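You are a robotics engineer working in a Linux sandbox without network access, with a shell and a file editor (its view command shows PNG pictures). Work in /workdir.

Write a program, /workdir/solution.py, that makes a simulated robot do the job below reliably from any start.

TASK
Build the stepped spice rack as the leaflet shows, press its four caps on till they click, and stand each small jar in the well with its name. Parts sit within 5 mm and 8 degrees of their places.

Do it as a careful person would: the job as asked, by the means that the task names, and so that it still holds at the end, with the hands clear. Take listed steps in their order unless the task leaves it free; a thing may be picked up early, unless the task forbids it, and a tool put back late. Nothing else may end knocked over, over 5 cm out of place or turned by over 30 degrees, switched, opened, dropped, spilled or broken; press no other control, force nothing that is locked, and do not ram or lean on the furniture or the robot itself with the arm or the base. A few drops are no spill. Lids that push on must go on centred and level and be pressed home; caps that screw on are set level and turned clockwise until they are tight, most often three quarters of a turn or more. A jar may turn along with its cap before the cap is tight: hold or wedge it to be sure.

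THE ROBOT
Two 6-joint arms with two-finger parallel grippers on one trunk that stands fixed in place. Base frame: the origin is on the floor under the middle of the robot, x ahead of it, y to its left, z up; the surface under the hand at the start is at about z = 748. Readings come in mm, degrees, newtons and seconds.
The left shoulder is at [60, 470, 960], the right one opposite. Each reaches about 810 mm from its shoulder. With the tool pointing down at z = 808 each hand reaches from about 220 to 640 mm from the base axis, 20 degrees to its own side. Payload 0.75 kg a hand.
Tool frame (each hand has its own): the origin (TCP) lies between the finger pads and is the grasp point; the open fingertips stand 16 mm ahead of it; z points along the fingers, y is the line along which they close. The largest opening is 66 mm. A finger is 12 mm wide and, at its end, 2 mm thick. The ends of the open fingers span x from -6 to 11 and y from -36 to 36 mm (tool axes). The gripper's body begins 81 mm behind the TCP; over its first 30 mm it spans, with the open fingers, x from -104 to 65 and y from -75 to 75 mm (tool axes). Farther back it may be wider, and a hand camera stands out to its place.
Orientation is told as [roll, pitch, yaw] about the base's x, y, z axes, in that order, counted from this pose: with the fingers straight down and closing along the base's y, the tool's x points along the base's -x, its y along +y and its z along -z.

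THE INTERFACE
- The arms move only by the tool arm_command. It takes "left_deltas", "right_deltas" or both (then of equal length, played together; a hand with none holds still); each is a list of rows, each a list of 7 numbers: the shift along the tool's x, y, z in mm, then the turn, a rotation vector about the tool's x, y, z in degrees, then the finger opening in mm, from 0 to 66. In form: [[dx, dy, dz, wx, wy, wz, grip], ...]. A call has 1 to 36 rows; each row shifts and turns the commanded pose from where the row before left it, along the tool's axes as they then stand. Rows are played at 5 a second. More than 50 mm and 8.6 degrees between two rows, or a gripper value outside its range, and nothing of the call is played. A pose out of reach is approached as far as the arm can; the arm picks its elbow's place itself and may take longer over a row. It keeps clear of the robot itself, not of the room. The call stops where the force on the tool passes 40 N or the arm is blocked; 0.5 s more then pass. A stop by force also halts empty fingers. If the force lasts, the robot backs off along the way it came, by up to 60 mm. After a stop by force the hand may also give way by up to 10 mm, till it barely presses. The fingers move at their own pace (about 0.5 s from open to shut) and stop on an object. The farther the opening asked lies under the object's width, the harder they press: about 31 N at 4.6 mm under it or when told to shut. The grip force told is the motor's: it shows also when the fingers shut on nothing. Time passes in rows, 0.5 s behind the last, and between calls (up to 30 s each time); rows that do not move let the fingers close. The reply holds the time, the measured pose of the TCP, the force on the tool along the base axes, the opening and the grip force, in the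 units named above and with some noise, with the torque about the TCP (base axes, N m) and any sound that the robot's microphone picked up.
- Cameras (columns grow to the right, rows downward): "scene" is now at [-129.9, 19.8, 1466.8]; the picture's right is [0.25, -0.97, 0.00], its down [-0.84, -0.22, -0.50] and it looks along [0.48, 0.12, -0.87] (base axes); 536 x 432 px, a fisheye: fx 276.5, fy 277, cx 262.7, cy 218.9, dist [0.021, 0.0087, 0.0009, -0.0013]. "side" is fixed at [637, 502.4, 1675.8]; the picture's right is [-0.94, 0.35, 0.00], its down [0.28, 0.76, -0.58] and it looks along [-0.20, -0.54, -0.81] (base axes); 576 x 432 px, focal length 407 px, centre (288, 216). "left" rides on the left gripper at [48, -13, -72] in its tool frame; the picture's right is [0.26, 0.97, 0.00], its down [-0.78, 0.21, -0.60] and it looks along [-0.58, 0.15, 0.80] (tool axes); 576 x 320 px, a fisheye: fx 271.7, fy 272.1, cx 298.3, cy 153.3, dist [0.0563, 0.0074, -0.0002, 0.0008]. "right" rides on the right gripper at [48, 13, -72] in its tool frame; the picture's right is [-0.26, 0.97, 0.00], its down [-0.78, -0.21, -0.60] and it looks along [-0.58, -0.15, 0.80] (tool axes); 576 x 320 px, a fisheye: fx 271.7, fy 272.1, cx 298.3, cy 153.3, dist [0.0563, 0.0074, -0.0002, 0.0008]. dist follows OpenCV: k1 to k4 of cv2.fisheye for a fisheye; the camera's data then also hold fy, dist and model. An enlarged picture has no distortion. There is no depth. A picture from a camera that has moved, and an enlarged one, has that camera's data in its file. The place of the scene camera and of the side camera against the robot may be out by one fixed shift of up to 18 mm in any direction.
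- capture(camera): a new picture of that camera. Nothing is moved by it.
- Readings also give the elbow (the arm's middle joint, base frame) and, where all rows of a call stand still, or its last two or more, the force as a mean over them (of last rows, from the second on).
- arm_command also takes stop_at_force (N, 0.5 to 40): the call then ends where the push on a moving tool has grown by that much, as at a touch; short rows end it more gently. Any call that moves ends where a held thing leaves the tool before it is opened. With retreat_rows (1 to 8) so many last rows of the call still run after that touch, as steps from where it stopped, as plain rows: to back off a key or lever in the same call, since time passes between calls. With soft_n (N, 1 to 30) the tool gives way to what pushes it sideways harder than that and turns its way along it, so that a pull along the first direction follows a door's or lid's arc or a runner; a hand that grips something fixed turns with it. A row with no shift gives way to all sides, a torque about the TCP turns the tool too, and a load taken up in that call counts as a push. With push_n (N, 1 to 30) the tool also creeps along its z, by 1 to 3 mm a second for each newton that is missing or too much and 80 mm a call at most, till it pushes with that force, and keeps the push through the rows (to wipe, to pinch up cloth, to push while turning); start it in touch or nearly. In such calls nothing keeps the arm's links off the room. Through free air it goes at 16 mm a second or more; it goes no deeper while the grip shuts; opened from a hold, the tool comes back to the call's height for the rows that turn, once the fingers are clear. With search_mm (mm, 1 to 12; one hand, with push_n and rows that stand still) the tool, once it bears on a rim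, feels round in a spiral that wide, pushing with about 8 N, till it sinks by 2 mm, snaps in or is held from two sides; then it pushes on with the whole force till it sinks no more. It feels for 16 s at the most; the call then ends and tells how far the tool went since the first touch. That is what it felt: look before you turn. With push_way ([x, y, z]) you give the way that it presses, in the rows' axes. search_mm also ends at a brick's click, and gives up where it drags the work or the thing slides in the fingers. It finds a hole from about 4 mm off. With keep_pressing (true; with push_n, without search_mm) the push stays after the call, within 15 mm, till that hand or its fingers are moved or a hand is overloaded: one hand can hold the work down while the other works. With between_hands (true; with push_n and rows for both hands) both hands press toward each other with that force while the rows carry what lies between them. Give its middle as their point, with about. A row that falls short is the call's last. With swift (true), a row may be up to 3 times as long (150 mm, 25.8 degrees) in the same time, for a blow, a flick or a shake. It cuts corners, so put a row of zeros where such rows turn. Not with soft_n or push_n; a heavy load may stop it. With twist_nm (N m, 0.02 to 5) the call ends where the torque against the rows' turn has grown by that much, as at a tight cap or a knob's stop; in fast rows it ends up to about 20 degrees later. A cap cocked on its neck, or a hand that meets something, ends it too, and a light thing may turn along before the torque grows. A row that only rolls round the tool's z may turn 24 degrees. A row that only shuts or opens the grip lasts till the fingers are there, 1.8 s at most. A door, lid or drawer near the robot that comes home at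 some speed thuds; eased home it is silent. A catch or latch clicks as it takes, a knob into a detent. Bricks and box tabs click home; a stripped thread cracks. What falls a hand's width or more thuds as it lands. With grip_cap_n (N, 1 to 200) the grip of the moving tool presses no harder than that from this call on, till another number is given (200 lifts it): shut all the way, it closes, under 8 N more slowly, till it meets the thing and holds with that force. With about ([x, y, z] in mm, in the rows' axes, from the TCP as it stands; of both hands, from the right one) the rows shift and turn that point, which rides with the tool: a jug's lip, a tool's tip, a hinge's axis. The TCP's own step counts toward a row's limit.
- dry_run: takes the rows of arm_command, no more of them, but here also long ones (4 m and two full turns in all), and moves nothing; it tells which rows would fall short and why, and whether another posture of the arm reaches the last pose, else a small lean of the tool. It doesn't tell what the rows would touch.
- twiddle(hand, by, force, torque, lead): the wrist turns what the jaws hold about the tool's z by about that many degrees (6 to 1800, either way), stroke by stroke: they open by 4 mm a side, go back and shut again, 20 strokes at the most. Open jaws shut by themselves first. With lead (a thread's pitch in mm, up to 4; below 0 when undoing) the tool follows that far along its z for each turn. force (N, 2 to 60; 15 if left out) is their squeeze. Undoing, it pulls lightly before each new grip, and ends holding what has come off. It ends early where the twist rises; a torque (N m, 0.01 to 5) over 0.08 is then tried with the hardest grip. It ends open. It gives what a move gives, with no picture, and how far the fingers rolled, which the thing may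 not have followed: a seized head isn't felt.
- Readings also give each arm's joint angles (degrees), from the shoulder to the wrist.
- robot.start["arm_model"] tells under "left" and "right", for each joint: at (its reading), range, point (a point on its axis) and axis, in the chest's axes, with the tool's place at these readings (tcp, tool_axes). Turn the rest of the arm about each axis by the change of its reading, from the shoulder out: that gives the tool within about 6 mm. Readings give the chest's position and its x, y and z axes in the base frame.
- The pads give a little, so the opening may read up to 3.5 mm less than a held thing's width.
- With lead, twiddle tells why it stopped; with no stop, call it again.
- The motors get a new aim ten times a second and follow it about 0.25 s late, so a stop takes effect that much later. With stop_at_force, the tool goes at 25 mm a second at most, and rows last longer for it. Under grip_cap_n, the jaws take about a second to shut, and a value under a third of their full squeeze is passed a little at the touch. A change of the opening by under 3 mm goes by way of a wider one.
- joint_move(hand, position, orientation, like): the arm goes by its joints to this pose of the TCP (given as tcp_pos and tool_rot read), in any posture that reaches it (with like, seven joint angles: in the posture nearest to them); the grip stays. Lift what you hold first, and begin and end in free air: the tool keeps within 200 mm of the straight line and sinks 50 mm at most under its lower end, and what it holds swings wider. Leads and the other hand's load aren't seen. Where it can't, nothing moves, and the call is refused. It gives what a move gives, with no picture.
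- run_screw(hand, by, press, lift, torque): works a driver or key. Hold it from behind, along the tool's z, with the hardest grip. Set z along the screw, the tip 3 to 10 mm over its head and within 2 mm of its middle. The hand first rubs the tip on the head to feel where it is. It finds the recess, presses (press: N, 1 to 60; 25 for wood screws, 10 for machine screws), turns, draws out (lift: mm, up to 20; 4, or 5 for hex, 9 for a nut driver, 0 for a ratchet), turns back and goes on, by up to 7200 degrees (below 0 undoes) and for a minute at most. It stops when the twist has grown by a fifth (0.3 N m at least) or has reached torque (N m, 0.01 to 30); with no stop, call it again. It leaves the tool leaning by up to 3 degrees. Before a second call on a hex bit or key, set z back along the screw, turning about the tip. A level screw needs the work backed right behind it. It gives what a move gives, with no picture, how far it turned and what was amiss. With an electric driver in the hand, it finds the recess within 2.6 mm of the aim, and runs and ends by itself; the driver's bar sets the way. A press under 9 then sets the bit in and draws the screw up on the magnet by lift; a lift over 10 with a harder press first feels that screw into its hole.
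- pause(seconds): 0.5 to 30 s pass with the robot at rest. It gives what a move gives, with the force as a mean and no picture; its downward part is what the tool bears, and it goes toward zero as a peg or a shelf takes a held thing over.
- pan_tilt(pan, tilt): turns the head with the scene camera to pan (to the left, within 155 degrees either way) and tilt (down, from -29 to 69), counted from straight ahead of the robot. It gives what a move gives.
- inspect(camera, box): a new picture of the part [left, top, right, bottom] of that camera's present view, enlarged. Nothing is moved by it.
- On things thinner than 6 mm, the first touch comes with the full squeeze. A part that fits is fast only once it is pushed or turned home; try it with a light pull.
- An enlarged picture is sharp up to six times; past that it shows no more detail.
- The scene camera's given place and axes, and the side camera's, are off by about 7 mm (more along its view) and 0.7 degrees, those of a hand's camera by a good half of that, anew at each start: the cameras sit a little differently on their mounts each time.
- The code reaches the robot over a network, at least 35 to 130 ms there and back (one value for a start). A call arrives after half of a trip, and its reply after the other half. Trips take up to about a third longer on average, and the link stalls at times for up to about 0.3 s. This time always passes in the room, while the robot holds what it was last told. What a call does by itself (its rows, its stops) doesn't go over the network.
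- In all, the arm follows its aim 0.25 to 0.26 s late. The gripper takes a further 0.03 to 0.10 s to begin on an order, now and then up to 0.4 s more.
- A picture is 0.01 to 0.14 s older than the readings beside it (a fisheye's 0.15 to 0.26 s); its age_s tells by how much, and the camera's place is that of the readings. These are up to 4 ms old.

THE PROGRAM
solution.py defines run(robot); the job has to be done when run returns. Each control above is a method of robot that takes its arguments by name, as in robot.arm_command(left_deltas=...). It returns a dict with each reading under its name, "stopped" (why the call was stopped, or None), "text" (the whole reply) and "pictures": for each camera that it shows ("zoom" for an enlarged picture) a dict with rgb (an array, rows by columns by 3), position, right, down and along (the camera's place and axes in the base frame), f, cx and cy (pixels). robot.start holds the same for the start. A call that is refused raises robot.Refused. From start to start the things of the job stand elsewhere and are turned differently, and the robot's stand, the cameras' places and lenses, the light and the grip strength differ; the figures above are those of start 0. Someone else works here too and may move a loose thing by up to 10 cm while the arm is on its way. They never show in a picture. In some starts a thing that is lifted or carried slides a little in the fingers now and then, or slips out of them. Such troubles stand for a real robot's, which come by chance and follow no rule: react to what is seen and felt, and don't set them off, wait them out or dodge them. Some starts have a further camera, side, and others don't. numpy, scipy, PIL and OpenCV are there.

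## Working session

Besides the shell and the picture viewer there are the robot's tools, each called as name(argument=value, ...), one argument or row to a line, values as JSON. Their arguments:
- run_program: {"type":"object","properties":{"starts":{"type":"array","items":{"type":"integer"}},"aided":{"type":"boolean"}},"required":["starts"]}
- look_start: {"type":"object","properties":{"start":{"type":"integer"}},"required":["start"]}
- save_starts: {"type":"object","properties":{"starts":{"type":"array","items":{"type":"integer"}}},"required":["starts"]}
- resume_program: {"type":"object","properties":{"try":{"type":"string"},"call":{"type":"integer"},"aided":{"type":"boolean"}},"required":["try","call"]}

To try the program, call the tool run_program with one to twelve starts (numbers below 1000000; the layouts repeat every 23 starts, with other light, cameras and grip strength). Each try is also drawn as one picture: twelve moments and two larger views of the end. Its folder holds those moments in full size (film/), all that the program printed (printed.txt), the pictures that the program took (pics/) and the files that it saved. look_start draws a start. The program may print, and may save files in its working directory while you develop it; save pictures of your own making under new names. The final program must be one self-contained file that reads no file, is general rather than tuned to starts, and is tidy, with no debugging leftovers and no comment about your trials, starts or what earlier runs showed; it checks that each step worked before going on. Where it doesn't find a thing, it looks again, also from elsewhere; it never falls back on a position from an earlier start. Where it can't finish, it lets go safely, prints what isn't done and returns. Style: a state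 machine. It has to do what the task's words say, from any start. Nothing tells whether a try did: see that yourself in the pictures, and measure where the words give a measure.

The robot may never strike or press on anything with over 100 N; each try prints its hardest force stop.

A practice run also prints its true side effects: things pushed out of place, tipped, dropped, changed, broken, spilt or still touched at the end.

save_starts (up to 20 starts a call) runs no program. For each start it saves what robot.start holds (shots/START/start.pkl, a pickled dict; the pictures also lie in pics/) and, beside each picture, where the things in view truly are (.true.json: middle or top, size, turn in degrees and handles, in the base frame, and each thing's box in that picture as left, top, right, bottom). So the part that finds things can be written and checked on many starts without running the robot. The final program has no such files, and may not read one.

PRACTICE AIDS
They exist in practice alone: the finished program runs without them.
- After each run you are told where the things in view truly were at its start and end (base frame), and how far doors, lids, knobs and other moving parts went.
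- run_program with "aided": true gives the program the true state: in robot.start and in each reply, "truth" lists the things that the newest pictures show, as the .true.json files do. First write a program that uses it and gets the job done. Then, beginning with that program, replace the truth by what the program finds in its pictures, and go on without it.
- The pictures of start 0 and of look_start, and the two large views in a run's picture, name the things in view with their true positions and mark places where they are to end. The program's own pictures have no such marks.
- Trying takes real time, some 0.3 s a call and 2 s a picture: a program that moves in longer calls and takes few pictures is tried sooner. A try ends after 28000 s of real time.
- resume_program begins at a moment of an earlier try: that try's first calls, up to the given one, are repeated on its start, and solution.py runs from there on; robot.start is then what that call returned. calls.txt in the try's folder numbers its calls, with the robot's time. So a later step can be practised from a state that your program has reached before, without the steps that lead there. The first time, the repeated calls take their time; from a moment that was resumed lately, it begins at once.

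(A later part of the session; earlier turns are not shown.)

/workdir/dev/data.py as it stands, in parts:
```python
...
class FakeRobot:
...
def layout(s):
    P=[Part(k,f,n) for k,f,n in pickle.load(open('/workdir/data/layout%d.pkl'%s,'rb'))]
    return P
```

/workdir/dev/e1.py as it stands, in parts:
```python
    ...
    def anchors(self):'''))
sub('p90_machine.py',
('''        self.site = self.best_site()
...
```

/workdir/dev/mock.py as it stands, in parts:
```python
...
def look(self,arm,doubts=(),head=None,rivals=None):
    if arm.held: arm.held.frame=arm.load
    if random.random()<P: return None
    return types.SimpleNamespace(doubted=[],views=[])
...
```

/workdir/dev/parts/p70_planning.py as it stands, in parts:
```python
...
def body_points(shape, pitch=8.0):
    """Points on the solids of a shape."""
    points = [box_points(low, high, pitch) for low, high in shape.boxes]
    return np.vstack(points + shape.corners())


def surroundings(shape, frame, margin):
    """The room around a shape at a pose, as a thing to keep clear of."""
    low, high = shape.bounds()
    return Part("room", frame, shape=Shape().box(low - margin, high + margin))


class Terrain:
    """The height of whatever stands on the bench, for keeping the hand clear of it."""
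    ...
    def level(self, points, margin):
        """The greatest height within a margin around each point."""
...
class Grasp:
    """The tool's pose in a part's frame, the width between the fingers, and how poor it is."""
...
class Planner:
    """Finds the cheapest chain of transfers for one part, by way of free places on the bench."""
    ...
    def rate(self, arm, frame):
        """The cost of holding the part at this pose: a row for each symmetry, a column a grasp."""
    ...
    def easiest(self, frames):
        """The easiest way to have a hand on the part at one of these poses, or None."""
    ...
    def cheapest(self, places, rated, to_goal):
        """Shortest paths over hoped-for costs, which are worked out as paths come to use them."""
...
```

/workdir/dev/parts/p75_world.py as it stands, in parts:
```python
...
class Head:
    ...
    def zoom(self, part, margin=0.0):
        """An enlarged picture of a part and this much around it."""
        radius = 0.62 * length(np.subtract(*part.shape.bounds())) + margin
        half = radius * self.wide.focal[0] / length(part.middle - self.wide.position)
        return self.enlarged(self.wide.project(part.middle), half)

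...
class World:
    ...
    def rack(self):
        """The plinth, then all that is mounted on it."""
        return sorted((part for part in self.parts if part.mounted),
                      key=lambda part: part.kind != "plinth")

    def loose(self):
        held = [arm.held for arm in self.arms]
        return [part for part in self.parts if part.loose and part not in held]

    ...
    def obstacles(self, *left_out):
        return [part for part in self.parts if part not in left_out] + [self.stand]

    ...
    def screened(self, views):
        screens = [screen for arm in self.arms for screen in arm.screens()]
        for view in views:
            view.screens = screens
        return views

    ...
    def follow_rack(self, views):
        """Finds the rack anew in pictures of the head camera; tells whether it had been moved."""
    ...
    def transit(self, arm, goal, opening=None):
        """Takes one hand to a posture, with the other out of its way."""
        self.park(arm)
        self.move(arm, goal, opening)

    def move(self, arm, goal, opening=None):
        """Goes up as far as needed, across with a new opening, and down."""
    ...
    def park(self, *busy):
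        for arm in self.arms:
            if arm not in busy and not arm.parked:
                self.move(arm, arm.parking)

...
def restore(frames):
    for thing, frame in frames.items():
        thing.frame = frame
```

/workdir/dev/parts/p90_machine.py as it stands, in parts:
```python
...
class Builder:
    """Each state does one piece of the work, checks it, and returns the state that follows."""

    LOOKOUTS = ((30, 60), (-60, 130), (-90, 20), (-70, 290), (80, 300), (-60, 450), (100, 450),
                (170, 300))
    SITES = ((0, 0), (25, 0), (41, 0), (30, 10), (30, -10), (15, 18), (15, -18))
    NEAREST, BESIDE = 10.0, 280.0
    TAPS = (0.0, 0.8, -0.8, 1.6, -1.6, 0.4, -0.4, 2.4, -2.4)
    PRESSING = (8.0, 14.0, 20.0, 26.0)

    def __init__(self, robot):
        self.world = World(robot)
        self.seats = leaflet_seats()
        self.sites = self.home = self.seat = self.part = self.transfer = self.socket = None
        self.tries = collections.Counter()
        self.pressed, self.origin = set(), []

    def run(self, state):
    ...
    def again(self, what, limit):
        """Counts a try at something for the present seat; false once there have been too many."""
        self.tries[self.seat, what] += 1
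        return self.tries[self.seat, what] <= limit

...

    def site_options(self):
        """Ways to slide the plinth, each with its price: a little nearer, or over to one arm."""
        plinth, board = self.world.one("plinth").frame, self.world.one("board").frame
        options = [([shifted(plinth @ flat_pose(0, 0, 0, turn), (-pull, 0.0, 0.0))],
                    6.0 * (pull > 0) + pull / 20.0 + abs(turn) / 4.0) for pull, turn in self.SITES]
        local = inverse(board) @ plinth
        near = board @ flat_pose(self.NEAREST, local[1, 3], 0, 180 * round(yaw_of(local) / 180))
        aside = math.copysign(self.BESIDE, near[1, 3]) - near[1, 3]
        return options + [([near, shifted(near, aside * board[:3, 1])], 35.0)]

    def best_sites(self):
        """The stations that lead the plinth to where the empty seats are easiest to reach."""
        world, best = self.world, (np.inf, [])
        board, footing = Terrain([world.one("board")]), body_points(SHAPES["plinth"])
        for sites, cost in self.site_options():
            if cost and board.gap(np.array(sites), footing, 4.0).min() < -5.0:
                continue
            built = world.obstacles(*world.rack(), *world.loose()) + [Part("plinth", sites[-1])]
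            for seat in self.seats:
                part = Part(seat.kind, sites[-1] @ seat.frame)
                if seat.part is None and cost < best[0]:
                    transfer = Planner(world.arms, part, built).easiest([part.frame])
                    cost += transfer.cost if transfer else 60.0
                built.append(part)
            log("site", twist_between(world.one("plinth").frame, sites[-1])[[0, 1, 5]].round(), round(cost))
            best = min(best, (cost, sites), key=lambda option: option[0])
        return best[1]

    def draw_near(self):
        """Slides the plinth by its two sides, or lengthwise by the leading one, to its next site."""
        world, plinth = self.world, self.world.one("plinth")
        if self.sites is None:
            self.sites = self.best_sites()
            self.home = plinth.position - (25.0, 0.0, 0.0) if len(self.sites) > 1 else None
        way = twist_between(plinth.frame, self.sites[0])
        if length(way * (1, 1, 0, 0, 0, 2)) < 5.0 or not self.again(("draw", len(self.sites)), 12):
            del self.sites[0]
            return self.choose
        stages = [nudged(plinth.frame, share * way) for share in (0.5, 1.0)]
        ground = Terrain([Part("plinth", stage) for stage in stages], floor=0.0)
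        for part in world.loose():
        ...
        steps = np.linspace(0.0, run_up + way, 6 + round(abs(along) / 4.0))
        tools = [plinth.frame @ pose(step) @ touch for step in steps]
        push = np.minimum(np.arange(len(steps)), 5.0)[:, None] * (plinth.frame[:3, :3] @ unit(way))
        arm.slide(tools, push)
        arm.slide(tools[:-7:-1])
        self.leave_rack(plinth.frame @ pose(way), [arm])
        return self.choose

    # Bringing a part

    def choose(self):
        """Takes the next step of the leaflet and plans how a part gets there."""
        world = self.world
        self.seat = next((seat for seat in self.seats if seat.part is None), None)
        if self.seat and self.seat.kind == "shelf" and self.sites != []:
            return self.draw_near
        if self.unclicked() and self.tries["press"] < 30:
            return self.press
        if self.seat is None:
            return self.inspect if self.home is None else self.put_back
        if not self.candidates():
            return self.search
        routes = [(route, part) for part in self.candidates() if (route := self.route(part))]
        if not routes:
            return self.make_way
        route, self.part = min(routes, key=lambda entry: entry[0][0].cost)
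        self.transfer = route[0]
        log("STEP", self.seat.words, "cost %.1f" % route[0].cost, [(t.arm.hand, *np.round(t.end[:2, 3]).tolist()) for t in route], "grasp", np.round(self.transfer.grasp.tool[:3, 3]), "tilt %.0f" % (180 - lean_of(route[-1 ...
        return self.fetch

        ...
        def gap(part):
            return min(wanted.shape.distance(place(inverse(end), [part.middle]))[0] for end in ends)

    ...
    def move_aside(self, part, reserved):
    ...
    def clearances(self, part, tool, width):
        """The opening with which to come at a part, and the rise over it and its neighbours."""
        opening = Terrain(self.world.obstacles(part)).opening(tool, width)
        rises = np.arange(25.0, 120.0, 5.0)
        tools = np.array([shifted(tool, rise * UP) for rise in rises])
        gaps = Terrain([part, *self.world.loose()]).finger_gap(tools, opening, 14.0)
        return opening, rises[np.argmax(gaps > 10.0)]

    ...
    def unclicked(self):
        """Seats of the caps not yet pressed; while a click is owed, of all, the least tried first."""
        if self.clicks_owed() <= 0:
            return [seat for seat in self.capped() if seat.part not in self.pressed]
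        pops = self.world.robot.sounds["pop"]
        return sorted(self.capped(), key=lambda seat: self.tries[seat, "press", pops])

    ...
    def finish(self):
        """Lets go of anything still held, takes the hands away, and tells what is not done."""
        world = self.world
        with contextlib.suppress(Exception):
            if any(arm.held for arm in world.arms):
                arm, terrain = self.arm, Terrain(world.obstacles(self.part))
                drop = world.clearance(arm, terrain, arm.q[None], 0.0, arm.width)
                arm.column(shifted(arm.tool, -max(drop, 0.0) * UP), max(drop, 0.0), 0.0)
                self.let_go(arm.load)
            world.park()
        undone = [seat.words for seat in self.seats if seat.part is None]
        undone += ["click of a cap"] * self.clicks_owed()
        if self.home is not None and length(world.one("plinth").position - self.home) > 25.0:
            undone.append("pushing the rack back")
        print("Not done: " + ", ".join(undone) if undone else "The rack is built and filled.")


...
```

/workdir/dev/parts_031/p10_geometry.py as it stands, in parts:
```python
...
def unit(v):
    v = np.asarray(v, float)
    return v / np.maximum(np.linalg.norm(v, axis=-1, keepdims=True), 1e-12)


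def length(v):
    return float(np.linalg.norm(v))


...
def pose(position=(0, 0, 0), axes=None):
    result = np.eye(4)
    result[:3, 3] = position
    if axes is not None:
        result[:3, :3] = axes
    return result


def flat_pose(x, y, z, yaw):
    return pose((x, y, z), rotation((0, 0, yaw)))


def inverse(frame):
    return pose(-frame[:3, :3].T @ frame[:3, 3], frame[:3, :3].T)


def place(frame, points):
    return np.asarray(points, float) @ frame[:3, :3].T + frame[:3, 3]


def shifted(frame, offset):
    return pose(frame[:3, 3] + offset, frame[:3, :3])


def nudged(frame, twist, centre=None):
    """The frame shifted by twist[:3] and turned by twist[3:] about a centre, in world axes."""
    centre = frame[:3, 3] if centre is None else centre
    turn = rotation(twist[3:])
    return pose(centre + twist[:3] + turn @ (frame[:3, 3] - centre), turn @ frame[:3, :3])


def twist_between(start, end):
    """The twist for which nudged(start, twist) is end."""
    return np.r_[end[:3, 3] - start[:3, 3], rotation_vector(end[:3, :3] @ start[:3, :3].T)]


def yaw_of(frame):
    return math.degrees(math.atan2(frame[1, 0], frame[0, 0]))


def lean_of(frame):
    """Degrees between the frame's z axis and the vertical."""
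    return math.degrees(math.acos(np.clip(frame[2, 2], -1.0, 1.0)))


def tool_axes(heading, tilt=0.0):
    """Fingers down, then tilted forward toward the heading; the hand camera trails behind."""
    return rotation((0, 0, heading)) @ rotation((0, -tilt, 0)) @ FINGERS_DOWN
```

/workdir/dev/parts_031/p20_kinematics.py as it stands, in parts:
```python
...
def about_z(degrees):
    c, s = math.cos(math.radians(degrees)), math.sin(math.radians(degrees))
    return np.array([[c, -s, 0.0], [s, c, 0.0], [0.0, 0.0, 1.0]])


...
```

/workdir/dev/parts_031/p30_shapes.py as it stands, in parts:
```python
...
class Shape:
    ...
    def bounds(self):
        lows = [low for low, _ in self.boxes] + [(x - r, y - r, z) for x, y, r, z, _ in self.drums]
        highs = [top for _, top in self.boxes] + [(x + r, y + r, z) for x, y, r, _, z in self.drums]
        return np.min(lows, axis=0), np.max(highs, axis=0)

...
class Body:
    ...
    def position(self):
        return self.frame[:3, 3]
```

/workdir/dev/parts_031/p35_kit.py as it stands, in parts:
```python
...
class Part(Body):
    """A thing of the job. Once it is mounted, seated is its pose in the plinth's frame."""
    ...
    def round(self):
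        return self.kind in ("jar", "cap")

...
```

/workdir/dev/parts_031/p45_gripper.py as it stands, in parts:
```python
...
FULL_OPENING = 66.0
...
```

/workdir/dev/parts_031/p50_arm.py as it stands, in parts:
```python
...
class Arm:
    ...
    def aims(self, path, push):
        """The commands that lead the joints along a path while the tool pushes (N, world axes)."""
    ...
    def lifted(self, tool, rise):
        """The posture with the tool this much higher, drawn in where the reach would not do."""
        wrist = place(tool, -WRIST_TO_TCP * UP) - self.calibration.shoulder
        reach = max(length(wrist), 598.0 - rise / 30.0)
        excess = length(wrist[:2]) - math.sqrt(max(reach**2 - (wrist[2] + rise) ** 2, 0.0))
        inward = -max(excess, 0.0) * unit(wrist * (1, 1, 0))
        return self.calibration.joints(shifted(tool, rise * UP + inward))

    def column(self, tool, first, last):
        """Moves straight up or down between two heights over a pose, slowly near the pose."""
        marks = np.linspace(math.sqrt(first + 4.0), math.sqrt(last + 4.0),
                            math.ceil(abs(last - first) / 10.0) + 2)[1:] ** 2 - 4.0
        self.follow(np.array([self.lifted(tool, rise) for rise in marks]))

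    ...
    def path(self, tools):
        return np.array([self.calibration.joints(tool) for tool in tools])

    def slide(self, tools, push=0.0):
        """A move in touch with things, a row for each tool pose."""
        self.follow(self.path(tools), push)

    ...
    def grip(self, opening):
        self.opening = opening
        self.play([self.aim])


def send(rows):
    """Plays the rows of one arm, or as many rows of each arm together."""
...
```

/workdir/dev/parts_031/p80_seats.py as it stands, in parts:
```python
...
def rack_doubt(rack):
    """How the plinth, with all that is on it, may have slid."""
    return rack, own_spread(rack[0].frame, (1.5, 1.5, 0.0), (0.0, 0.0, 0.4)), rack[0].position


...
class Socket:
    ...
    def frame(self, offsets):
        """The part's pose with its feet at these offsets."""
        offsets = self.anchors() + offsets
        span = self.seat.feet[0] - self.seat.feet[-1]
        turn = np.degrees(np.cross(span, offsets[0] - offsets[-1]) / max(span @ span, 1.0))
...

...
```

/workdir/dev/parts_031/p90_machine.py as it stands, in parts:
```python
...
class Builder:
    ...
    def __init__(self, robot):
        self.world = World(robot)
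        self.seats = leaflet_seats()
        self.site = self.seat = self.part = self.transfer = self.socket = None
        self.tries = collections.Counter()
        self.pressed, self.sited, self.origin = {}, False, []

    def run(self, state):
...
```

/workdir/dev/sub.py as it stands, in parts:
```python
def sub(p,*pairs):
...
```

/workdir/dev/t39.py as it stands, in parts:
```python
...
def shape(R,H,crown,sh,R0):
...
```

```bash
cd /workdir/dev; cat mock.py; cat allmock.sh; cat /tmp/mock12.txt | cut -c1-220 | head -80
```

```text
"""smoke test of the state machine with an ideal robot (no pictures)"""
from data import *
import sys,types,random
LOGFILE[0]=open('/tmp/mock%s.txt'%sys.argv[1],'w')
class R(FakeRobot):
    def __init__(s):
        super().__init__(); s.calls=0; s.leans=0
    def reply(s,arm,aim,text=''):
        q=arm.linkage.solve(aim); q=q-arm.lead(q,np.zeros(6)); T=arm.linkage.forward(q); s.calls+=1
        w=arm.opening
        if w==0 and B.transfer and B.transfer.grasp.width: w=B.transfer.grasp.width-2
        if STATE[0]=='press': text='heard: snap' if 'lean' in [f.name for f in __import__('traceback').extract_stack()] else ''
        h=arm.hand
        return {h+'_tool_rot':Rotation.from_matrix(T[:3,:3]@FINGERS_DOWN).as_euler('xyz',degrees=True),h+'_tcp_pos':T[:3,3],h+'_width':w,h+'_wrist_force':[0,0,0],'stopped':None,'text':text,'time_s':s.calls}
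    def joint_move(s,hand,position,orientation,like):
        arm=B.world.arms[hand=='right']; return s.reply(arm,pose(position,Rotation.from_euler('xyz',orientation,degrees=True).as_matrix()@FINGERS_DOWN))
    def arm_command(s,**kw):
        out={}
        [out.update(r) for r in list(map(lambda arm: s.reply(arm,arm.aim),[a for a in B.world.arms if a.hand+'_deltas' in kw]))]
        return out
Body.loose=False; STATE=[None]; Arm.FRICTION=Arm.FRICTION*1e-3; Arm.LOADED_FRICTION=Arm.LOADED_FRICTION*0; Arm.GIVE=Arm.GIVE*1e-3
def cp(self,state): state=getattr(state,'func',state); STATE[0]=state.__name__; log('['+state.__name__+']')
Builder.checkpoint=cp; Builder.felt_height=lambda s:0.0
def look(self,arm,doubts=(),head=None,rivals=None):
    if arm.held: arm.held.frame=arm.load
    if random.random()<P: return None
    return types.SimpleNamespace(doubted=[],views=[])
World.look=look; World.follow_rack=lambda s,v:False; World.refresh=lambda s,v,p:[]
def discover(self,*a):
    for p in ALL:
        if p not in self.parts: self.parts.append(p)
World.tour=lambda s,a,b:[]; World.discover=discover; World.sift=discover; World.screened=lambda s,v:v; World.calibrate=lambda s,a,b:[]
P=float(sys.argv[2]) if len(sys.argv)>2 else 0
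r=R(); B=Builder(r); W=B.world; W.parts=layout(int(sys.argv[1]))
W.parts=[p for p in W.parts if p.kind!='cap' or p.upright]
while W.missing('cap'):
    c=Part('cap',np.eye(4)); F=[f for f in Planner(W.arms,c,W.obstacles()+[Body(Shape().box((-140,-200,0),(140,200,20)),W.one('plinth').frame)]).free_places([Body(Shape().drum(0,0,50,0,30),p.frame) for p in W.loose()]) if f[0,3]<600]
    c.frame=F[len(F)*len(W.missing('cap'))//5]; W.parts.append(c)
ALL=list(W.parts); W.one('plinth').seated=np.eye(4)
W.head=types.SimpleNamespace(zoom=lambda *a:None,tiles=lambda:[])
for a in W.arms: a.swing(a.parking)
B.run(B.choose); print(r.calls)
if B.seat and B.candidates()+[p for p in ALL if p.name==B.seat.name and not p.mounted]:
    for p in [p for p in ALL if p.name==B.seat.name and not p.mounted]:
        pl=Planner(W.arms,p,W.obstacles(p)); a=pl.easiest([p.frame]); b=pl.easiest([B.goal])
        print('left:',p.name,p.position.round(),round(lean_of(p.frame)),'pick',a and round(a.cost,1),'put',b and round(b.cost,1),[(o.name,round(float(o.shape.distance(place(inverse(o.frame),[p.middle]))[0]))) for o in W.obstacles(p) if o.shape.distance(place(inverse(o.frame),[p.middle]))[0]<60 and o.kind!='board'])
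cd /workdir/dev
(for l in 19 14 12 0 2 3 5 7 8 9 10 11; do echo -n "$l: "; python mock.py $l $1 2>&1 | tail -3 | tr '\n' ' '; echo; done > /tmp/a.txt) & (for l in 16 15 21 22 1 4 6 13 17 18 20; do echo -n "$l: "; python mock.py $l $1 2>&1 | tail -3| tr '\n' ' '; echo; done > /tmp/b.txt); wait; cat /tmp/a.txt /tmp/b.txt | sed 's/The rack is built and filled./ok/' | cut -c1-150 | tr '\n' '|'
[choose]
STEP left side cost 7.8 [('right', 633.0, -48.0)] grasp [70. -0. 86.] tilt 40
[fetch]
  before closing [ 0.  0.  0. -0.  0.  0.]
  width 8.0
[carry]
[insert]
  hover miss 1 [[-0.0, 0.0, 0.0], [-0.0, 0.0, 0.0]]
  felt [[0.0, -0.0, 5.5], [0.0, -0.0, 5.5]]
  IN? True [[0.0, -0.0, 5.5], [0.0, -0.0, 5.5]]
  sunk [[0.0, 0.0, -1.5], [0.0, 0.0, -1.5]]
[check]
  STAYS [[-0.0, 0.0, 0.0], [0.0, 0.0, 0.0]]
[choose]
STEP right side cost 5.6 [('left', 603.0, 240.0)] grasp [42.  0. 66.] tilt 0
[fetch]
  before closing [ 0. -0.  0.  0.  0. -0.]
  width 8.0
[carry]
[insert]
  hover miss 0 [[0.0, 0.0, -0.0], [0.0, 0.0, -0.0]]
  felt [[-0.0, -0.0, 5.5], [-0.0, -0.0, 5.5]]
  IN? True [[-0.0, -0.0, 5.5], [-0.0, -0.0, 5.5]]
  sunk [[0.0, -0.0, -1.5], [0.0, -0.0, -1.5]]
[check]
  STAYS [[-0.0, 0.0, 0.0], [0.0, 0.0, 0.0]]
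[choose]
[draw_near]
site [0. 0. 0.] 374
site [-25.   0.   0.] 327
site [-41.   0.   0.] 267
site [-30.   0.  10.] 265
site [-30.   0. -10.] 267
site [-15.   0. -18.] 282
site [-68. 184.  -6.] 48
ASIDE cap [473. 100. 760.] [('left', 390.0, 105.0)]
[fetch]
  before closing [ 0.  0.  0. -0.  0. -0.]
  width 16.0
[carry]
[choose]
[draw_near]
DRAW [-68.   0.   0.   0.   0.  -6.] [(np.float64(0.5336260758167579), array([20.,  0., 58.])), (np.float64(2.1480623680218836), array([48., -0., 64.]))]
  left to go [0. 0. 0. 0. 0. 0.]
[draw_near]
[choose]
[draw_near]
ASIDE light shelf [540. 360. 760.] [('left', 525.0, 585.0)]
[fetch]
  before closing [ 0.  0.  0. -0.  0. -0.]
  width 54.0
[carry]
[choose]
[draw_near]
[choose]
[draw_near]
[choose]
[draw_near]
[lose]
[search]
[choose]
[draw_near]
ASIDE rail [540. 293. 760.] [('left', 525.0, 665.0)]
[fetch]
  before closing [ 0.  0.  0. -0.  0. -0.]
  width 8.0
[carry]
[choose]
[draw_near]
[lose]
[search]
[choose]
[draw_near]
[lose]
[search]
[choose]
[draw_near]
[lose]
[search]
[choose]
```

```bash
cd /workdir/dev; grep -n -E "^(STEP|ASIDE|DRAW|site|PUT)" /tmp/mock12.txt | cut -c1-200; python - <<'E'
from data import *
for p in layout(12): print(p.name, p.position.round(), round(yaw_of(p.frame)), round(lean_of(p.frame)))
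E
ls /workdir/shots | head -30
```

```text
2:STEP left side cost 7.8 [('right', 633.0, -48.0)] grasp [70. -0. 86.] tilt 40
15:STEP right side cost 5.6 [('left', 603.0, 240.0)] grasp [42.  0. 66.] tilt 0
29:site [0. 0. 0.] 374
30:site [-25.   0.   0.] 327
31:site [-41.   0.   0.] 267
32:site [-30.   0.  10.] 265
33:site [-30.   0. -10.] 267
34:site [-15.   0. -18.] 282
35:site [-68. 184.  -6.] 48
36:ASIDE cap [473. 100. 760.] [('left', 390.0, 105.0)]
43:DRAW [-68.   0.   0.   0.   0.  -6.] [(np.float64(0.5336260758167579), array([20.,  0., 58.])), (np.float64(2.1480623680218836), array([48., -0., 64.]))]
48:ASIDE light shelf [540. 360. 760.] [('left', 525.0, 585.0)]
63:ASIDE rail [540. 293. 760.] [('left', 525.0, 665.0)]
99:STEP light shelf cost 21.0 [('left', 605.0, 345.0), ('left', 592.0, 96.0)] grasp [ 0. 28. 16.] tilt 20
105:STEP light shelf cost 11.7 [('left', 592.0, 96.0)] grasp [ -0. -61.  20.] tilt 20
118:STEP dark shelf cost 6.0 [('left', 529.0, 96.0)] grasp [  0. -27.  18.] tilt 10
131:STEP left cap of the light shelf cost 10.5 [('right', 592.0, -49.0)] grasp [-6.  0. 21.] tilt 50
147:STEP right cap of the light shelf cost 5.8 [('left', 592.0, 241.0)] grasp [ 2.  0. 23.] tilt 10
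163:STEP left cap of the dark shelf cost 6.0 [('right', 529.0, -49.0)] grasp [ 0.  0. 23.] tilt 20
179:STEP right cap of the dark shelf cost 13.6 [('right', 390.0, 30.0), ('left', 529.0, 241.0)] grasp [-2.  0. 23.] tilt 10
185:STEP right cap of the dark shelf cost 5.8 [('left', 529.0, 241.0)] grasp [ 2.  0. 23.] tilt 10
201:STEP rail cost 5.1 [('left', 486.0, 96.0)] grasp [ 0. 70. 20.] tilt 0
215:STEP rose jar cost 11.8 [('right', 415.0, -70.0), ('left', 529.0, 198.0)] grasp [ 4.  0. 72.] tilt 30
221:STEP rose jar cost 5.4 [('left', 529.0, 198.0)] grasp [-1.  0. 73.] tilt 30
233:STEP sumac jar cost 12.0 [('right', 415.0, -70.0), ('left', 529.0, 147.0)] grasp [ 4.  0. 72.] tilt 30
239:STEP sumac jar cost 5.4 [('left', 529.0, 147.0)] grasp [-1.  0. 73.] tilt 30
251:STEP curry jar cost 7.5 [('right', 529.0, 96.0)] grasp [-5.  0. 72.] tilt 50
263:STEP poppy jar cost 5.8 [('right', 529.0, 45.0)] grasp [-3.  0. 73.] tilt 40
275:STEP cinnamon jar cost 5.5 [('right', 529.0, -6.0)] grasp [-1.  0. 73.] tilt 30
287:STEP pepper jar cost 13.0 [('right', 415.0, -70.0), ('left', 592.0, 198.0)] grasp [ 4.  0. 72.] tilt 60
293:STEP pepper jar cost 6.8 [('left', 592.0, 198.0)] grasp [-7.  0. 71.] tilt 60
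305:STEP turmeric jar cost 21.1 [('right', 415.0, -70.0), ('left', 592.0, 147.0)] grasp [ 4.  0. 72.] tilt 50
311:STEP turmeric jar cost 14.8 [('left', 592.0, 147.0)] grasp [-5.  0. 72.] tilt 50
board [540.  90. 760.] 0 0
leaflet [776. 108. 749.] 1 0
cap [ 450. -131.  760.] 0 0
cap [ 357. -112.  748.] 0 0
cap [473. 100. 760.] 0 0
cap [ 595. -130.  760.] 0 0
plinth [618.  96. 760.] -174 0
side [435. 180. 760.] -90 0
side [435.   0. 760.] -90 0
salt [ 360. -379.  748.] -173 0
paprika [ 421. -378.  748.] 104 0
dill [ 399. -224.  760.] -139 0
turmeric [ 486. -303.  760.] 8 0
pepper [ 474. -195.  760.] 118 0
light shelf [540. 360. 760.] 90 0
cinnamon [ 695. -370.  748.] 171 0
poppy [ 602. -271.  760.] 72 0
curry [ 686. -306.  760.] 12 0
sumac [ 581. -372.  748.] -151 0
rose [ 387. -310.  760.] 61 0
dark shelf [540. 450. 760.] 90 0
rail [540. 293. 760.] 90 0
0
1
10
11
12
13
14
15
16
17
18
19
2
20
21
22
3
4
5
6
7
8
9
```

look_start(
  start=12,
)

```text
time_s: 0.0
left_tcp_pos: [335.8, 107.1, 1029.1]
left_tool_rot: [0.7, 0.5, -0.1]
left_wrist_force: [-0.1, -0.1, -0.3]
left_wrist_torque: [-0.02, -0.04, 0.02]
left_width: 66.0
left_finger_force: 0.1
left_joint angles: [52.7, 20.1, 0.0, 68.4, 0.0, 92.4, 52.5]
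left_elbow: [157.0, 341.8, 1222.0]
right_tcp_pos: [382.6, -165.1, 975.2]
right_tool_rot: [-0.6, 0.7, 0.3]
right_wrist_force: [0.5, 0.3, 0.6]
right_wrist_torque: [0.0, 0.02, -0.04]
right_width: 66.0
right_finger_force: 0.0
right_joint angles: [43.4, 18.4, 0.0, 81.3, 0.0, 81.2, 43.0]
right_elbow: [169.1, -368.0, 1225.9]
chest position: [0.0, 0.0, 960.1]
chest axes: [[1.0, 0.0004, 0.0], [-0.0004, 1.0, 0.0], [0.0, 0.0, 1.0]]
head pan, tilt: [20.5, 39.4]
pictures: runs/037_start12/pics/000_scene.png, runs/037_start12/pics/000_right.png, runs/037_start12/pics/000_left.png, runs/037_start12/pics/000_side.png
```

View /workdir/runs/037_start12/pics/000_scene.png

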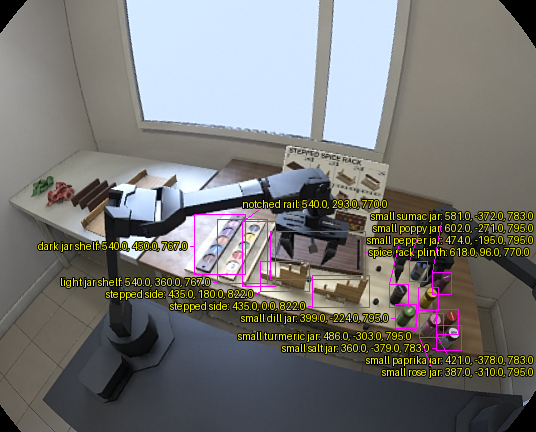

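```bash
cd /workdir/dev; cp -r parts parts_037; python - <<'E'
from sub import sub
sub('p90_machine.py',
("""        self.sites = self.home = self.seat = self.part = self.transfer = self.socket = None
        self.tries = collections.Counter()
        self.pressed, self.origin = set(), []
""","""        self.site = self.seat = self.part = self.transfer = self.socket = None
        self.tries = collections.Counter()
        self.pressed, self.origin, self.stops, self.drawn = set(), [], [], False
"""),
(("    def site_options(self):","    # Bringing a part"),
'''    def site_options(self):
        """Where the rack could be built, where it could be filled, and the price of sliding it."""
        plinth, board = self.world.one("plinth").frame, self.world.one("board").frame
        for pull, turn in self.SITES:
            site = shifted(plinth @ flat_pose(0, 0, 0, turn), (-pull, 0.0, 0.0))
            yield site, site, 6.0 * (pull > 0) + pull / 20.0 + abs(turn) / 4.0
        local = inverse(board) @ plinth
        site = board @ flat_pose(self.NEAREST, local[1, 3], 0, 180 * round(yaw_of(local) / 180))
        aside = math.copysign(self.BESIDE, site[1, 3]) - site[1, 3]
        yield site, shifted(site, aside * board[:3, 1]), 60.0

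    def choose_sites(self):
        """Settles where the rack is to stand, so that its empty seats are easy to reach."""
        world, least = self.world, np.inf
        board, footing = Terrain([world.one("board")]), body_points(SHAPES["plinth"])
        fixed = world.obstacles(*world.rack(), *world.loose())
        for building, filling, cost in self.site_options():
            if cost and board.gap(np.array([building, filling]), footing, 4.0).min() < -5.0:
                continue
            for count, seat in enumerate(self.seats, 1):
                if seat.part is None and cost < least:
                    site = filling if seat.kind == "jar" else building
                    *built, part = (Part(one.kind, site @ one.frame) for one in self.seats[:count])
                    planner = Planner(world.arms, part, [*fixed, Part("plinth", site), *built])
                    transfer = planner.easiest([part.frame])
                    cost += transfer.cost if transfer else 60.0
            log("site", twist_between(world.one("plinth").frame, filling)[[0, 1, 5]].round(), round(cost))
            if cost < least:
                home = world.one("plinth").position - (25.0, 0.0, 0.0)
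                least, self.site = cost, building
                self.stops = [] if filling is building else [filling[:3, 3], home]

    def blocker(self, stages):
        """A loose part that lies where the plinth is to pass."""
        ground = Terrain([Part("plinth", stage) for stage in stages], floor=0.0)
        return next((part for part in self.world.loose()
                     if ground.level(place(part.frame, body_points(part.shape)), 10.0).any()), None)

    def clear_track(self, stages):
        room = [surroundings(SHAPES["plinth"], stage, 40.0) for stage in stages]
        return self.move_aside(self.blocker(stages), room)

    def draw_near(self):
        """Slides the plinth by its two sides to where the rack is to be built."""
        world, plinth = self.world, self.world.one("plinth")
        if self.site is None:
            self.choose_sites()
        way = twist_between(plinth.frame, self.site)
        stages = [nudged(plinth.frame, share * way) for share in (0.5, 1.0)]
        self.drawn = length(way * (1, 1, 0, 0, 0, 2)) < 5.0 or not self.again("draw", 12)
        if self.drawn:
            return self.choose
        if self.blocker(stages):
            return self.clear_track(stages)
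        passed = [Part(part.kind, plinth.frame @ inverse(stage) @ part.frame)
                  for part in world.loose() for stage in stages]
        sides = sorted(world.rack()[1:], key=lambda side: -side.position[1])
        planners = [Planner([arm], side, world.obstacles(side) + passed, berth=BERTH)
                    for arm, side in zip(world.arms, sides)]
        holds = [planner.easiest([planner.part.frame]) for planner in planners]
        self.drawn = not all(holds)
        if self.drawn:
            return self.choose
        log("DRAW", way, [(hold.cost, hold.grasp.tool[:3, 3].round()) for hold in holds])
        for side, hold in zip(sides, holds):
            arm, tool = hold.arm, side.frame @ hold.grasp.tool
            opening, rise = self.clearances(side, tool, hold.grasp.width)
            world.move(arm, arm.lifted(tool, rise), opening)
            fit = world.look(arm, [rack_doubt(world.rack())])
            if not fit or fit.doubted:
                return self.recover
            arm.column(side.frame @ hold.grasp.tool, rise, 0.0)
        self.pull(plinth, world.arms)
        log("  left to go", twist_between(plinth.frame, self.site))
        return self.draw_near

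    def pull(self, plinth, arms):
        """The hands shut on the rack, slide it to its site and let go."""
        way, rows = twist_between(plinth.frame, self.site), {}
        openings = [arm.opening for arm in arms]
        for arm in arms:
            tools = [nudged(arm.tool, step, plinth.position)
                     for step in np.linspace(0.0, way, 6 + round(length(way[:3]) / 4.0))]
            arm.grip(0.0)
            push = 3.0 * unit((tools[-1] - tools[0])[:3, 3]) - 1.5 * UP
            rows[arm] = arm.rows(arm.aims(arm.path(tools), push))
        send(rows)
        for arm, opening in zip(arms, openings):
            arm.grip(opening)
        self.leave_rack(self.site, arms)

    def leave_rack(self, site, arms):
        """Takes the hands from the rack that they have slid to a site, and finds it anew."""
        world = self.world
        restore({part: site @ part.seated for part in world.rack()})
        for arm in arms:
            arm.column(arm.tool, 0.0, 35.0)
        world.park()
        world.follow_rack(world.screened([world.head.zoom(world.one("plinth"), 60.0)]))

    def way_to_stop(self):
        """The push, in the plinth's axes, to where it is filled or, once it is full, back home."""
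        if not self.stops or self.seat and self.seat.kind != "jar":
            return np.zeros(3)
        stop = self.stops[self.seat is None]
        across, along, _ = place(inverse(self.world.one("plinth").frame), stop)
        return np.array([np.clip(across, -0.22 * abs(along), 0.22 * abs(along)), along, 0.0])

    def shove(self):
        """Pushes the rack lengthwise, with open fingers against the end of the plinth."""
        world, plinth, way = self.world, self.world.one("plinth"), self.way_to_stop()
        self.tries["shove", self.seat is None] += 1
        way *= min(self.STROKE / length(way), 1.0)
        stages = [plinth.frame @ pose(share * way) for share in (0.5, 1.0)]
        if self.blocker(stages):
            return self.clear_track(stages)
        ahead = way / abs(way[1])
        spot = pose(10.0 * UP - (plinth.shape.bounds()[1][1] + 10.0) * ahead,
                    about_z(90.0 * ahead[1]))
        steps = np.linspace(0.0, 10.0 * ahead + way, 6 + round(length(way) / 4.0))
        ends = [plinth.frame @ pose(step) @ spot for step in steps[[0, -1]]]
        planner = Planner(world.arms, Part("side", ends[0]), world.obstacles(*world.rack()), SHOVES)
        route = planner.cheapest(ends, {}, True)
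        if not route:
            behind = [plinth.frame @ pose(-180.0 * ahead), *stages]
            return self.clear_track(behind) if self.blocker(behind) else self.choose
        log("SHOVE", way, route[0].arm.hand, route[0].cost, lean_of(route[0].grasp.tool))
        arm, touch = route[0].arm, spot @ route[0].grasp.tool
        world.transit(arm, arm.lifted(plinth.frame @ touch, 35.0), FULL_OPENING)
        fit = world.look(arm, [rack_doubt(world.rack())])
        if not fit or fit.doubted:
            return self.recover
        arm.column(plinth.frame @ touch, 35.0, 0.0)
        tools = [plinth.frame @ pose(step) @ touch for step in steps]
        push = np.minimum(np.arange(len(steps)), 5.0)[:, None] * (plinth.frame[:3, :3] @ unit(way))
        arm.slide(tools, push)
        arm.slide(tools[:-7:-1])
        self.leave_rack(plinth.frame @ pose(way), [arm])
        log("  left to go", self.way_to_stop(), yaw_of(plinth.frame))
        return self.choose

'''),
("""        if self.seat and self.seat.kind == "shelf" and self.sites != []:
            return self.draw_near
        if self.unclicked() and self.tries["press"] < 30:
            return self.press
        if self.seat is None:
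            return self.inspect if self.home is None else self.put_back
""","""        if self.seat and self.seat.kind == "shelf" and not self.drawn:
            return self.draw_near
        if self.unclicked() and self.tries["press"] < 30:
            return self.press
        if length(self.way_to_stop()) > 15.0 and self.tries["shove", self.seat is None] < 10:
            return self.shove
        if self.seat is None:
            return self.inspect
"""),
("    NEAREST, BESIDE = 10.0, 280.0\n","    NEAREST, BESIDE, STROKE = 10.0, 280.0, 100.0\n"),
("""        if self.home is not None and length(world.one("plinth").position - self.home) > 25.0:
""","""        if self.stops and length(world.one("plinth").position - self.stops[-1]) > 25.0:
"""))
E
grep -n "# Bringing a part" parts/p90_machine.py; cat sub.py; python mock.py 12; grep -n -E "^(STEP|ASIDE|DRAW|site|PUT|SHOVE|  left|  BUMP)" /tmp/mock12.txt | cut -c1-160
```

```text
243:    # Bringing a part
def sub(p,*pairs):
    p='/workdir/dev/parts/'+p; s=open(p).read()
    for a,b in pairs:
        if isinstance(a,tuple):
            i=s.index(a[0]); a=s[i:s.index(a[1],i)] if a[1] else s[i:]
        assert s.count(a)==1,(p,a,s.count(a)); s=s.replace(a,b)
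    open(p,'w').write(s)
Not done: dill jar, paprika jar, salt jar, pushing the rack back
294
left: dill [ 399. -224.  760.] 0 pick 0.0 put None []
2:STEP left side cost 7.8 [('right', 633.0, -48.0)] grasp [70. -0. 86.] tilt 40
15:STEP right side cost 5.6 [('left', 603.0, 240.0)] grasp [42.  0. 66.] tilt 0
29:site [0. 0. 0.] 374
30:site [-25.   0.   0.] 327
31:site [-41.   0.   0.] 267
32:site [-30.   0.  10.] 265
33:site [-30.   0. -10.] 267
34:site [-15.   0. -18.] 282
35:site [-68. 184.  -6.] 74
36:ASIDE cap [473. 100. 760.] [('left', 390.0, 105.0)]
43:DRAW [-68.   0.   0.   0.   0.  -6.] [(np.float64(0.5336260758167579), array([20.,  0., 58.])), (np.float64(2.1480623680218836), array([48., -0., 64.]))]
44:  left to go [0. 0. 0. 0. 0. 0.]
47:STEP light shelf cost 20.7 [('left', 565.0, 625.0), ('left', 592.0, 96.0)] grasp [ 0. 10. 17.] tilt 20
53:STEP light shelf cost 12.1 [('left', 592.0, 96.0)] grasp [ -0. -61.  20.] tilt 20
66:STEP dark shelf cost 6.0 [('left', 529.0, 96.0)] grasp [  0. -27.  18.] tilt 10
79:STEP left cap of the light shelf cost 10.5 [('right', 592.0, -49.0)] grasp [-6.  0. 21.] tilt 50
95:STEP right cap of the light shelf cost 5.8 [('left', 592.0, 241.0)] grasp [ 2.  0. 23.] tilt 10
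111:STEP left cap of the dark shelf cost 6.0 [('right', 529.0, -49.0)] grasp [ 0.  0. 23.] tilt 20
127:STEP right cap of the dark shelf cost 13.6 [('right', 390.0, 30.0), ('left', 529.0, 241.0)] grasp [-2.  0. 23.] tilt 10
133:STEP right cap of the dark shelf cost 5.8 [('left', 529.0, 241.0)] grasp [ 2.  0. 23.] tilt 10
149:STEP rail cost 6.9 [('left', 486.0, 96.0)] grasp [-0. 82. 23.] tilt 40
164:ASIDE pepper [ 474. -195.  760.] [('right', 390.0, -470.0)]
171:ASIDE poppy [ 602. -271.  760.] [('right', 515.0, -370.0)]
193:STEP rose jar cost 11.8 [('right', 415.0, -70.0), ('left', 529.0, 198.0)] grasp [ 4.  0. 72.] tilt 30
199:STEP rose jar cost 5.4 [('left', 529.0, 198.0)] grasp [-1.  0. 73.] tilt 30
211:STEP sumac jar cost 12.0 [('right', 415.0, -70.0), ('left', 529.0, 147.0)] grasp [ 4.  0. 72.] tilt 30
217:STEP sumac jar cost 5.4 [('left', 529.0, 147.0)] grasp [-1.  0. 73.] tilt 30
229:STEP curry jar cost 7.5 [('right', 529.0, 96.0)] grasp [-5.  0. 72.] tilt 50
241:STEP poppy jar cost 5.8 [('right', 529.0, 45.0)] grasp [-3.  0. 73.] tilt 40
253:STEP cinnamon jar cost 5.5 [('right', 529.0, -6.0)] grasp [-1.  0. 73.] tilt 30
265:STEP pepper jar cost 13.6 [('right', 415.0, -70.0), ('left', 592.0, 198.0)] grasp [ 4.  0. 72.] tilt 60
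271:STEP pepper jar cost 6.8 [('left', 592.0, 198.0)] grasp [-7.  0. 71.] tilt 60
283:STEP turmeric jar cost 21.1 [('right', 415.0, -70.0), ('left', 592.0, 147.0)] grasp [ 4.  0. 72.] tilt 50
289:STEP turmeric jar cost 14.8 [('left', 592.0, 147.0)] grasp [-5.  0. 72.] tilt 50
```

```bash
cd /workdir/dev; cat parts/p45_gripper.py; grep -n "def tool_axes" -A8 parts/*.py; cat > t55.py <<'E'
from data import *
r=FakeRobot(); B=Builder(r); W=B.world; W.parts=[p for p in layout(12) if p.kind in('board','leaflet')]
print(SHAPES['plinth'].bounds(), SHAPES['shelf'].bounds() if 'shelf' in SHAPES else None, SHAPES['rail'].bounds(),SHAPES['side'].bounds())
for sgn,ys in((1,(-79,-30,20,70,115)),(-1,(455,400,350,300,261))):
  for y in ys:
    spot=pose((550,y,770),about_z(90*sgn))
    G=[Grasp.at((0, 0, 0), tool_axes(0, tilt), 0.0, FULL_OPENING - 4.0, 0.0) for tilt in (15,25,35,45, 55,62)]
    pl=Planner(W.arms,Part('side',spot),W.obstacles(),G)
    print(sgn,y,[pl.rate(a,spot).round(1).tolist() for a in W.arms])
print(G[3].tool.round(2))
E
python t55.py
```

```text
# ----------------------------------------------------------------------------------------------
# The gripper's form, in tool axes
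# ----------------------------------------------------------------------------------------------

FULL_OPENING = 66.0
FINGERTIP = np.array([4.5, 0.0, 16.5])
LINK_RADIUS = 45.0
FINGER_SECTIONS = np.array([  # depth behind the tip, x from, x to, y from, y to
    (0.0, -1.0, 10.5, 0.0, 2.0), (16.0, -6.5, 13.0, 0.0, 8.2), (45.0, -17.0, 18.0, 0.0, 20.0),
    (64.0, -25.0, 30.0, 0.0, 27.0), (92.0, -25.0, 30.0, 0.0, 27.0)])
HAND_BOXES = (((-36, -75, -112), (30, 75, -77)), ((28, -32, -100), (66, 32, -67)),
              ((-114, -25, -140), (-60, 25, -86)), ((-62, -25, -130), (-30, 25, -90)),
              ((-40, -40, -240), (40, 40, -112)))


def finger_points(opening, depths, across=2):
    """Points around both fingers at these depths behind the tips: (finger, depth, point, xyz)."""
    depths = np.asarray(depths, float)
    x0, x1, y0, y1 = (np.interp(depths, FINGER_SECTIONS[:, 0], column)
                      for column in FINGER_SECTIONS.T[1:])
    points = np.array([[np.c_[x, side * (opening / 2 + y), FINGERTIP[2] - depths]
                        for x in np.linspace(x0, x1, across) for y in (y0, y1)]
                       for side in (1, -1)])
    return points.transpose(0, 2, 1, 3)


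def box_points(low, high, pitch):
    """Points about pitch apart on the faces of a box."""
    ticks = [np.linspace(a, b, math.ceil((b - a) / pitch) + 1) for a, b in zip(low, high)]
    grid = np.stack(np.meshgrid(*ticks), axis=-1).reshape(-1, 3)
    return grid[((grid == low) | (grid == high)).any(axis=1)]


def gripper_shape(opening, boxes):
    shape = Shape()
    for finger in finger_points(opening, FINGER_SECTIONS[:, 0]):
        for near, far in zip(finger, finger[1:]):
            shape.hull(np.vstack([near, far]))
    for low, high in boxes:
        shape.box(low, high, outlined=False)
    return shape


parts/p10_geometry.py:98:def tool_axes(heading, tilt=0.0):
parts/p10_geometry.py-99-    """Fingers down, then tilted forward toward the heading; the hand camera trails behind."""
parts/p10_geometry.py-100-    return rotation((0, 0, heading)) @ rotation((0, -tilt, 0)) @ FINGERS_DOWN
parts/p10_geometry.py-101-
parts/p10_geometry.py-102-
(array([ -88., -162.,    0.]), array([ 88., 162.,  20.])) (array([ -28., -156.,    0.]), array([ 28., 156.,  14.])) (array([  -5., -158.,    0.]), array([  5., 158.,  20.])) (array([-75.,  -5.,   0.]), array([ 75.,   5., 125.]))
1 -79 [[[inf, inf, inf, inf, inf, inf]], [[7.1, 2.1, 1.2, 1.0, 2.4, inf]]]
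1 -30 [[[inf, inf, inf, inf, inf, inf]], [[inf, inf, 4.4, 3.1, 4.3, inf]]]
1 20 [[[inf, inf, inf, inf, inf, inf]], [[inf, inf, inf, inf, inf, inf]]]
1 70 [[[inf, inf, inf, inf, inf, inf]], [[inf, inf, inf, inf, inf, inf]]]
1 115 [[[inf, inf, inf, inf, inf, inf]], [[inf, inf, inf, inf, inf, inf]]]
-1 455 [[[0.0, 0.0, 0.0, 0.0, 0.5, 2.5]], [[inf, inf, inf, inf, inf, inf]]]
-1 400 [[[0.0, 0.0, 0.0, 0.0, 1.2, inf]], [[inf, inf, inf, inf, inf, inf]]]
-1 350 [[[0.0, 0.0, 0.0, 0.0, 1.1, inf]], [[inf, inf, inf, inf, inf, inf]]]
-1 300 [[[0.0, 0.0, 0.0, 0.0, 1.1, inf]], [[inf, inf, inf, inf, inf, inf]]]
-1 261 [[[0.0, 0.0, 0.0, 0.0, 1.1, inf]], [[inf, inf, inf, inf, inf, inf]]]
[[-0.71  0.    0.71 -8.49]
 [ 0.    1.    0.    0.  ]
 [-0.71  0.   -0.71 14.85]
 [ 0.    0.    0.    1.  ]]
```

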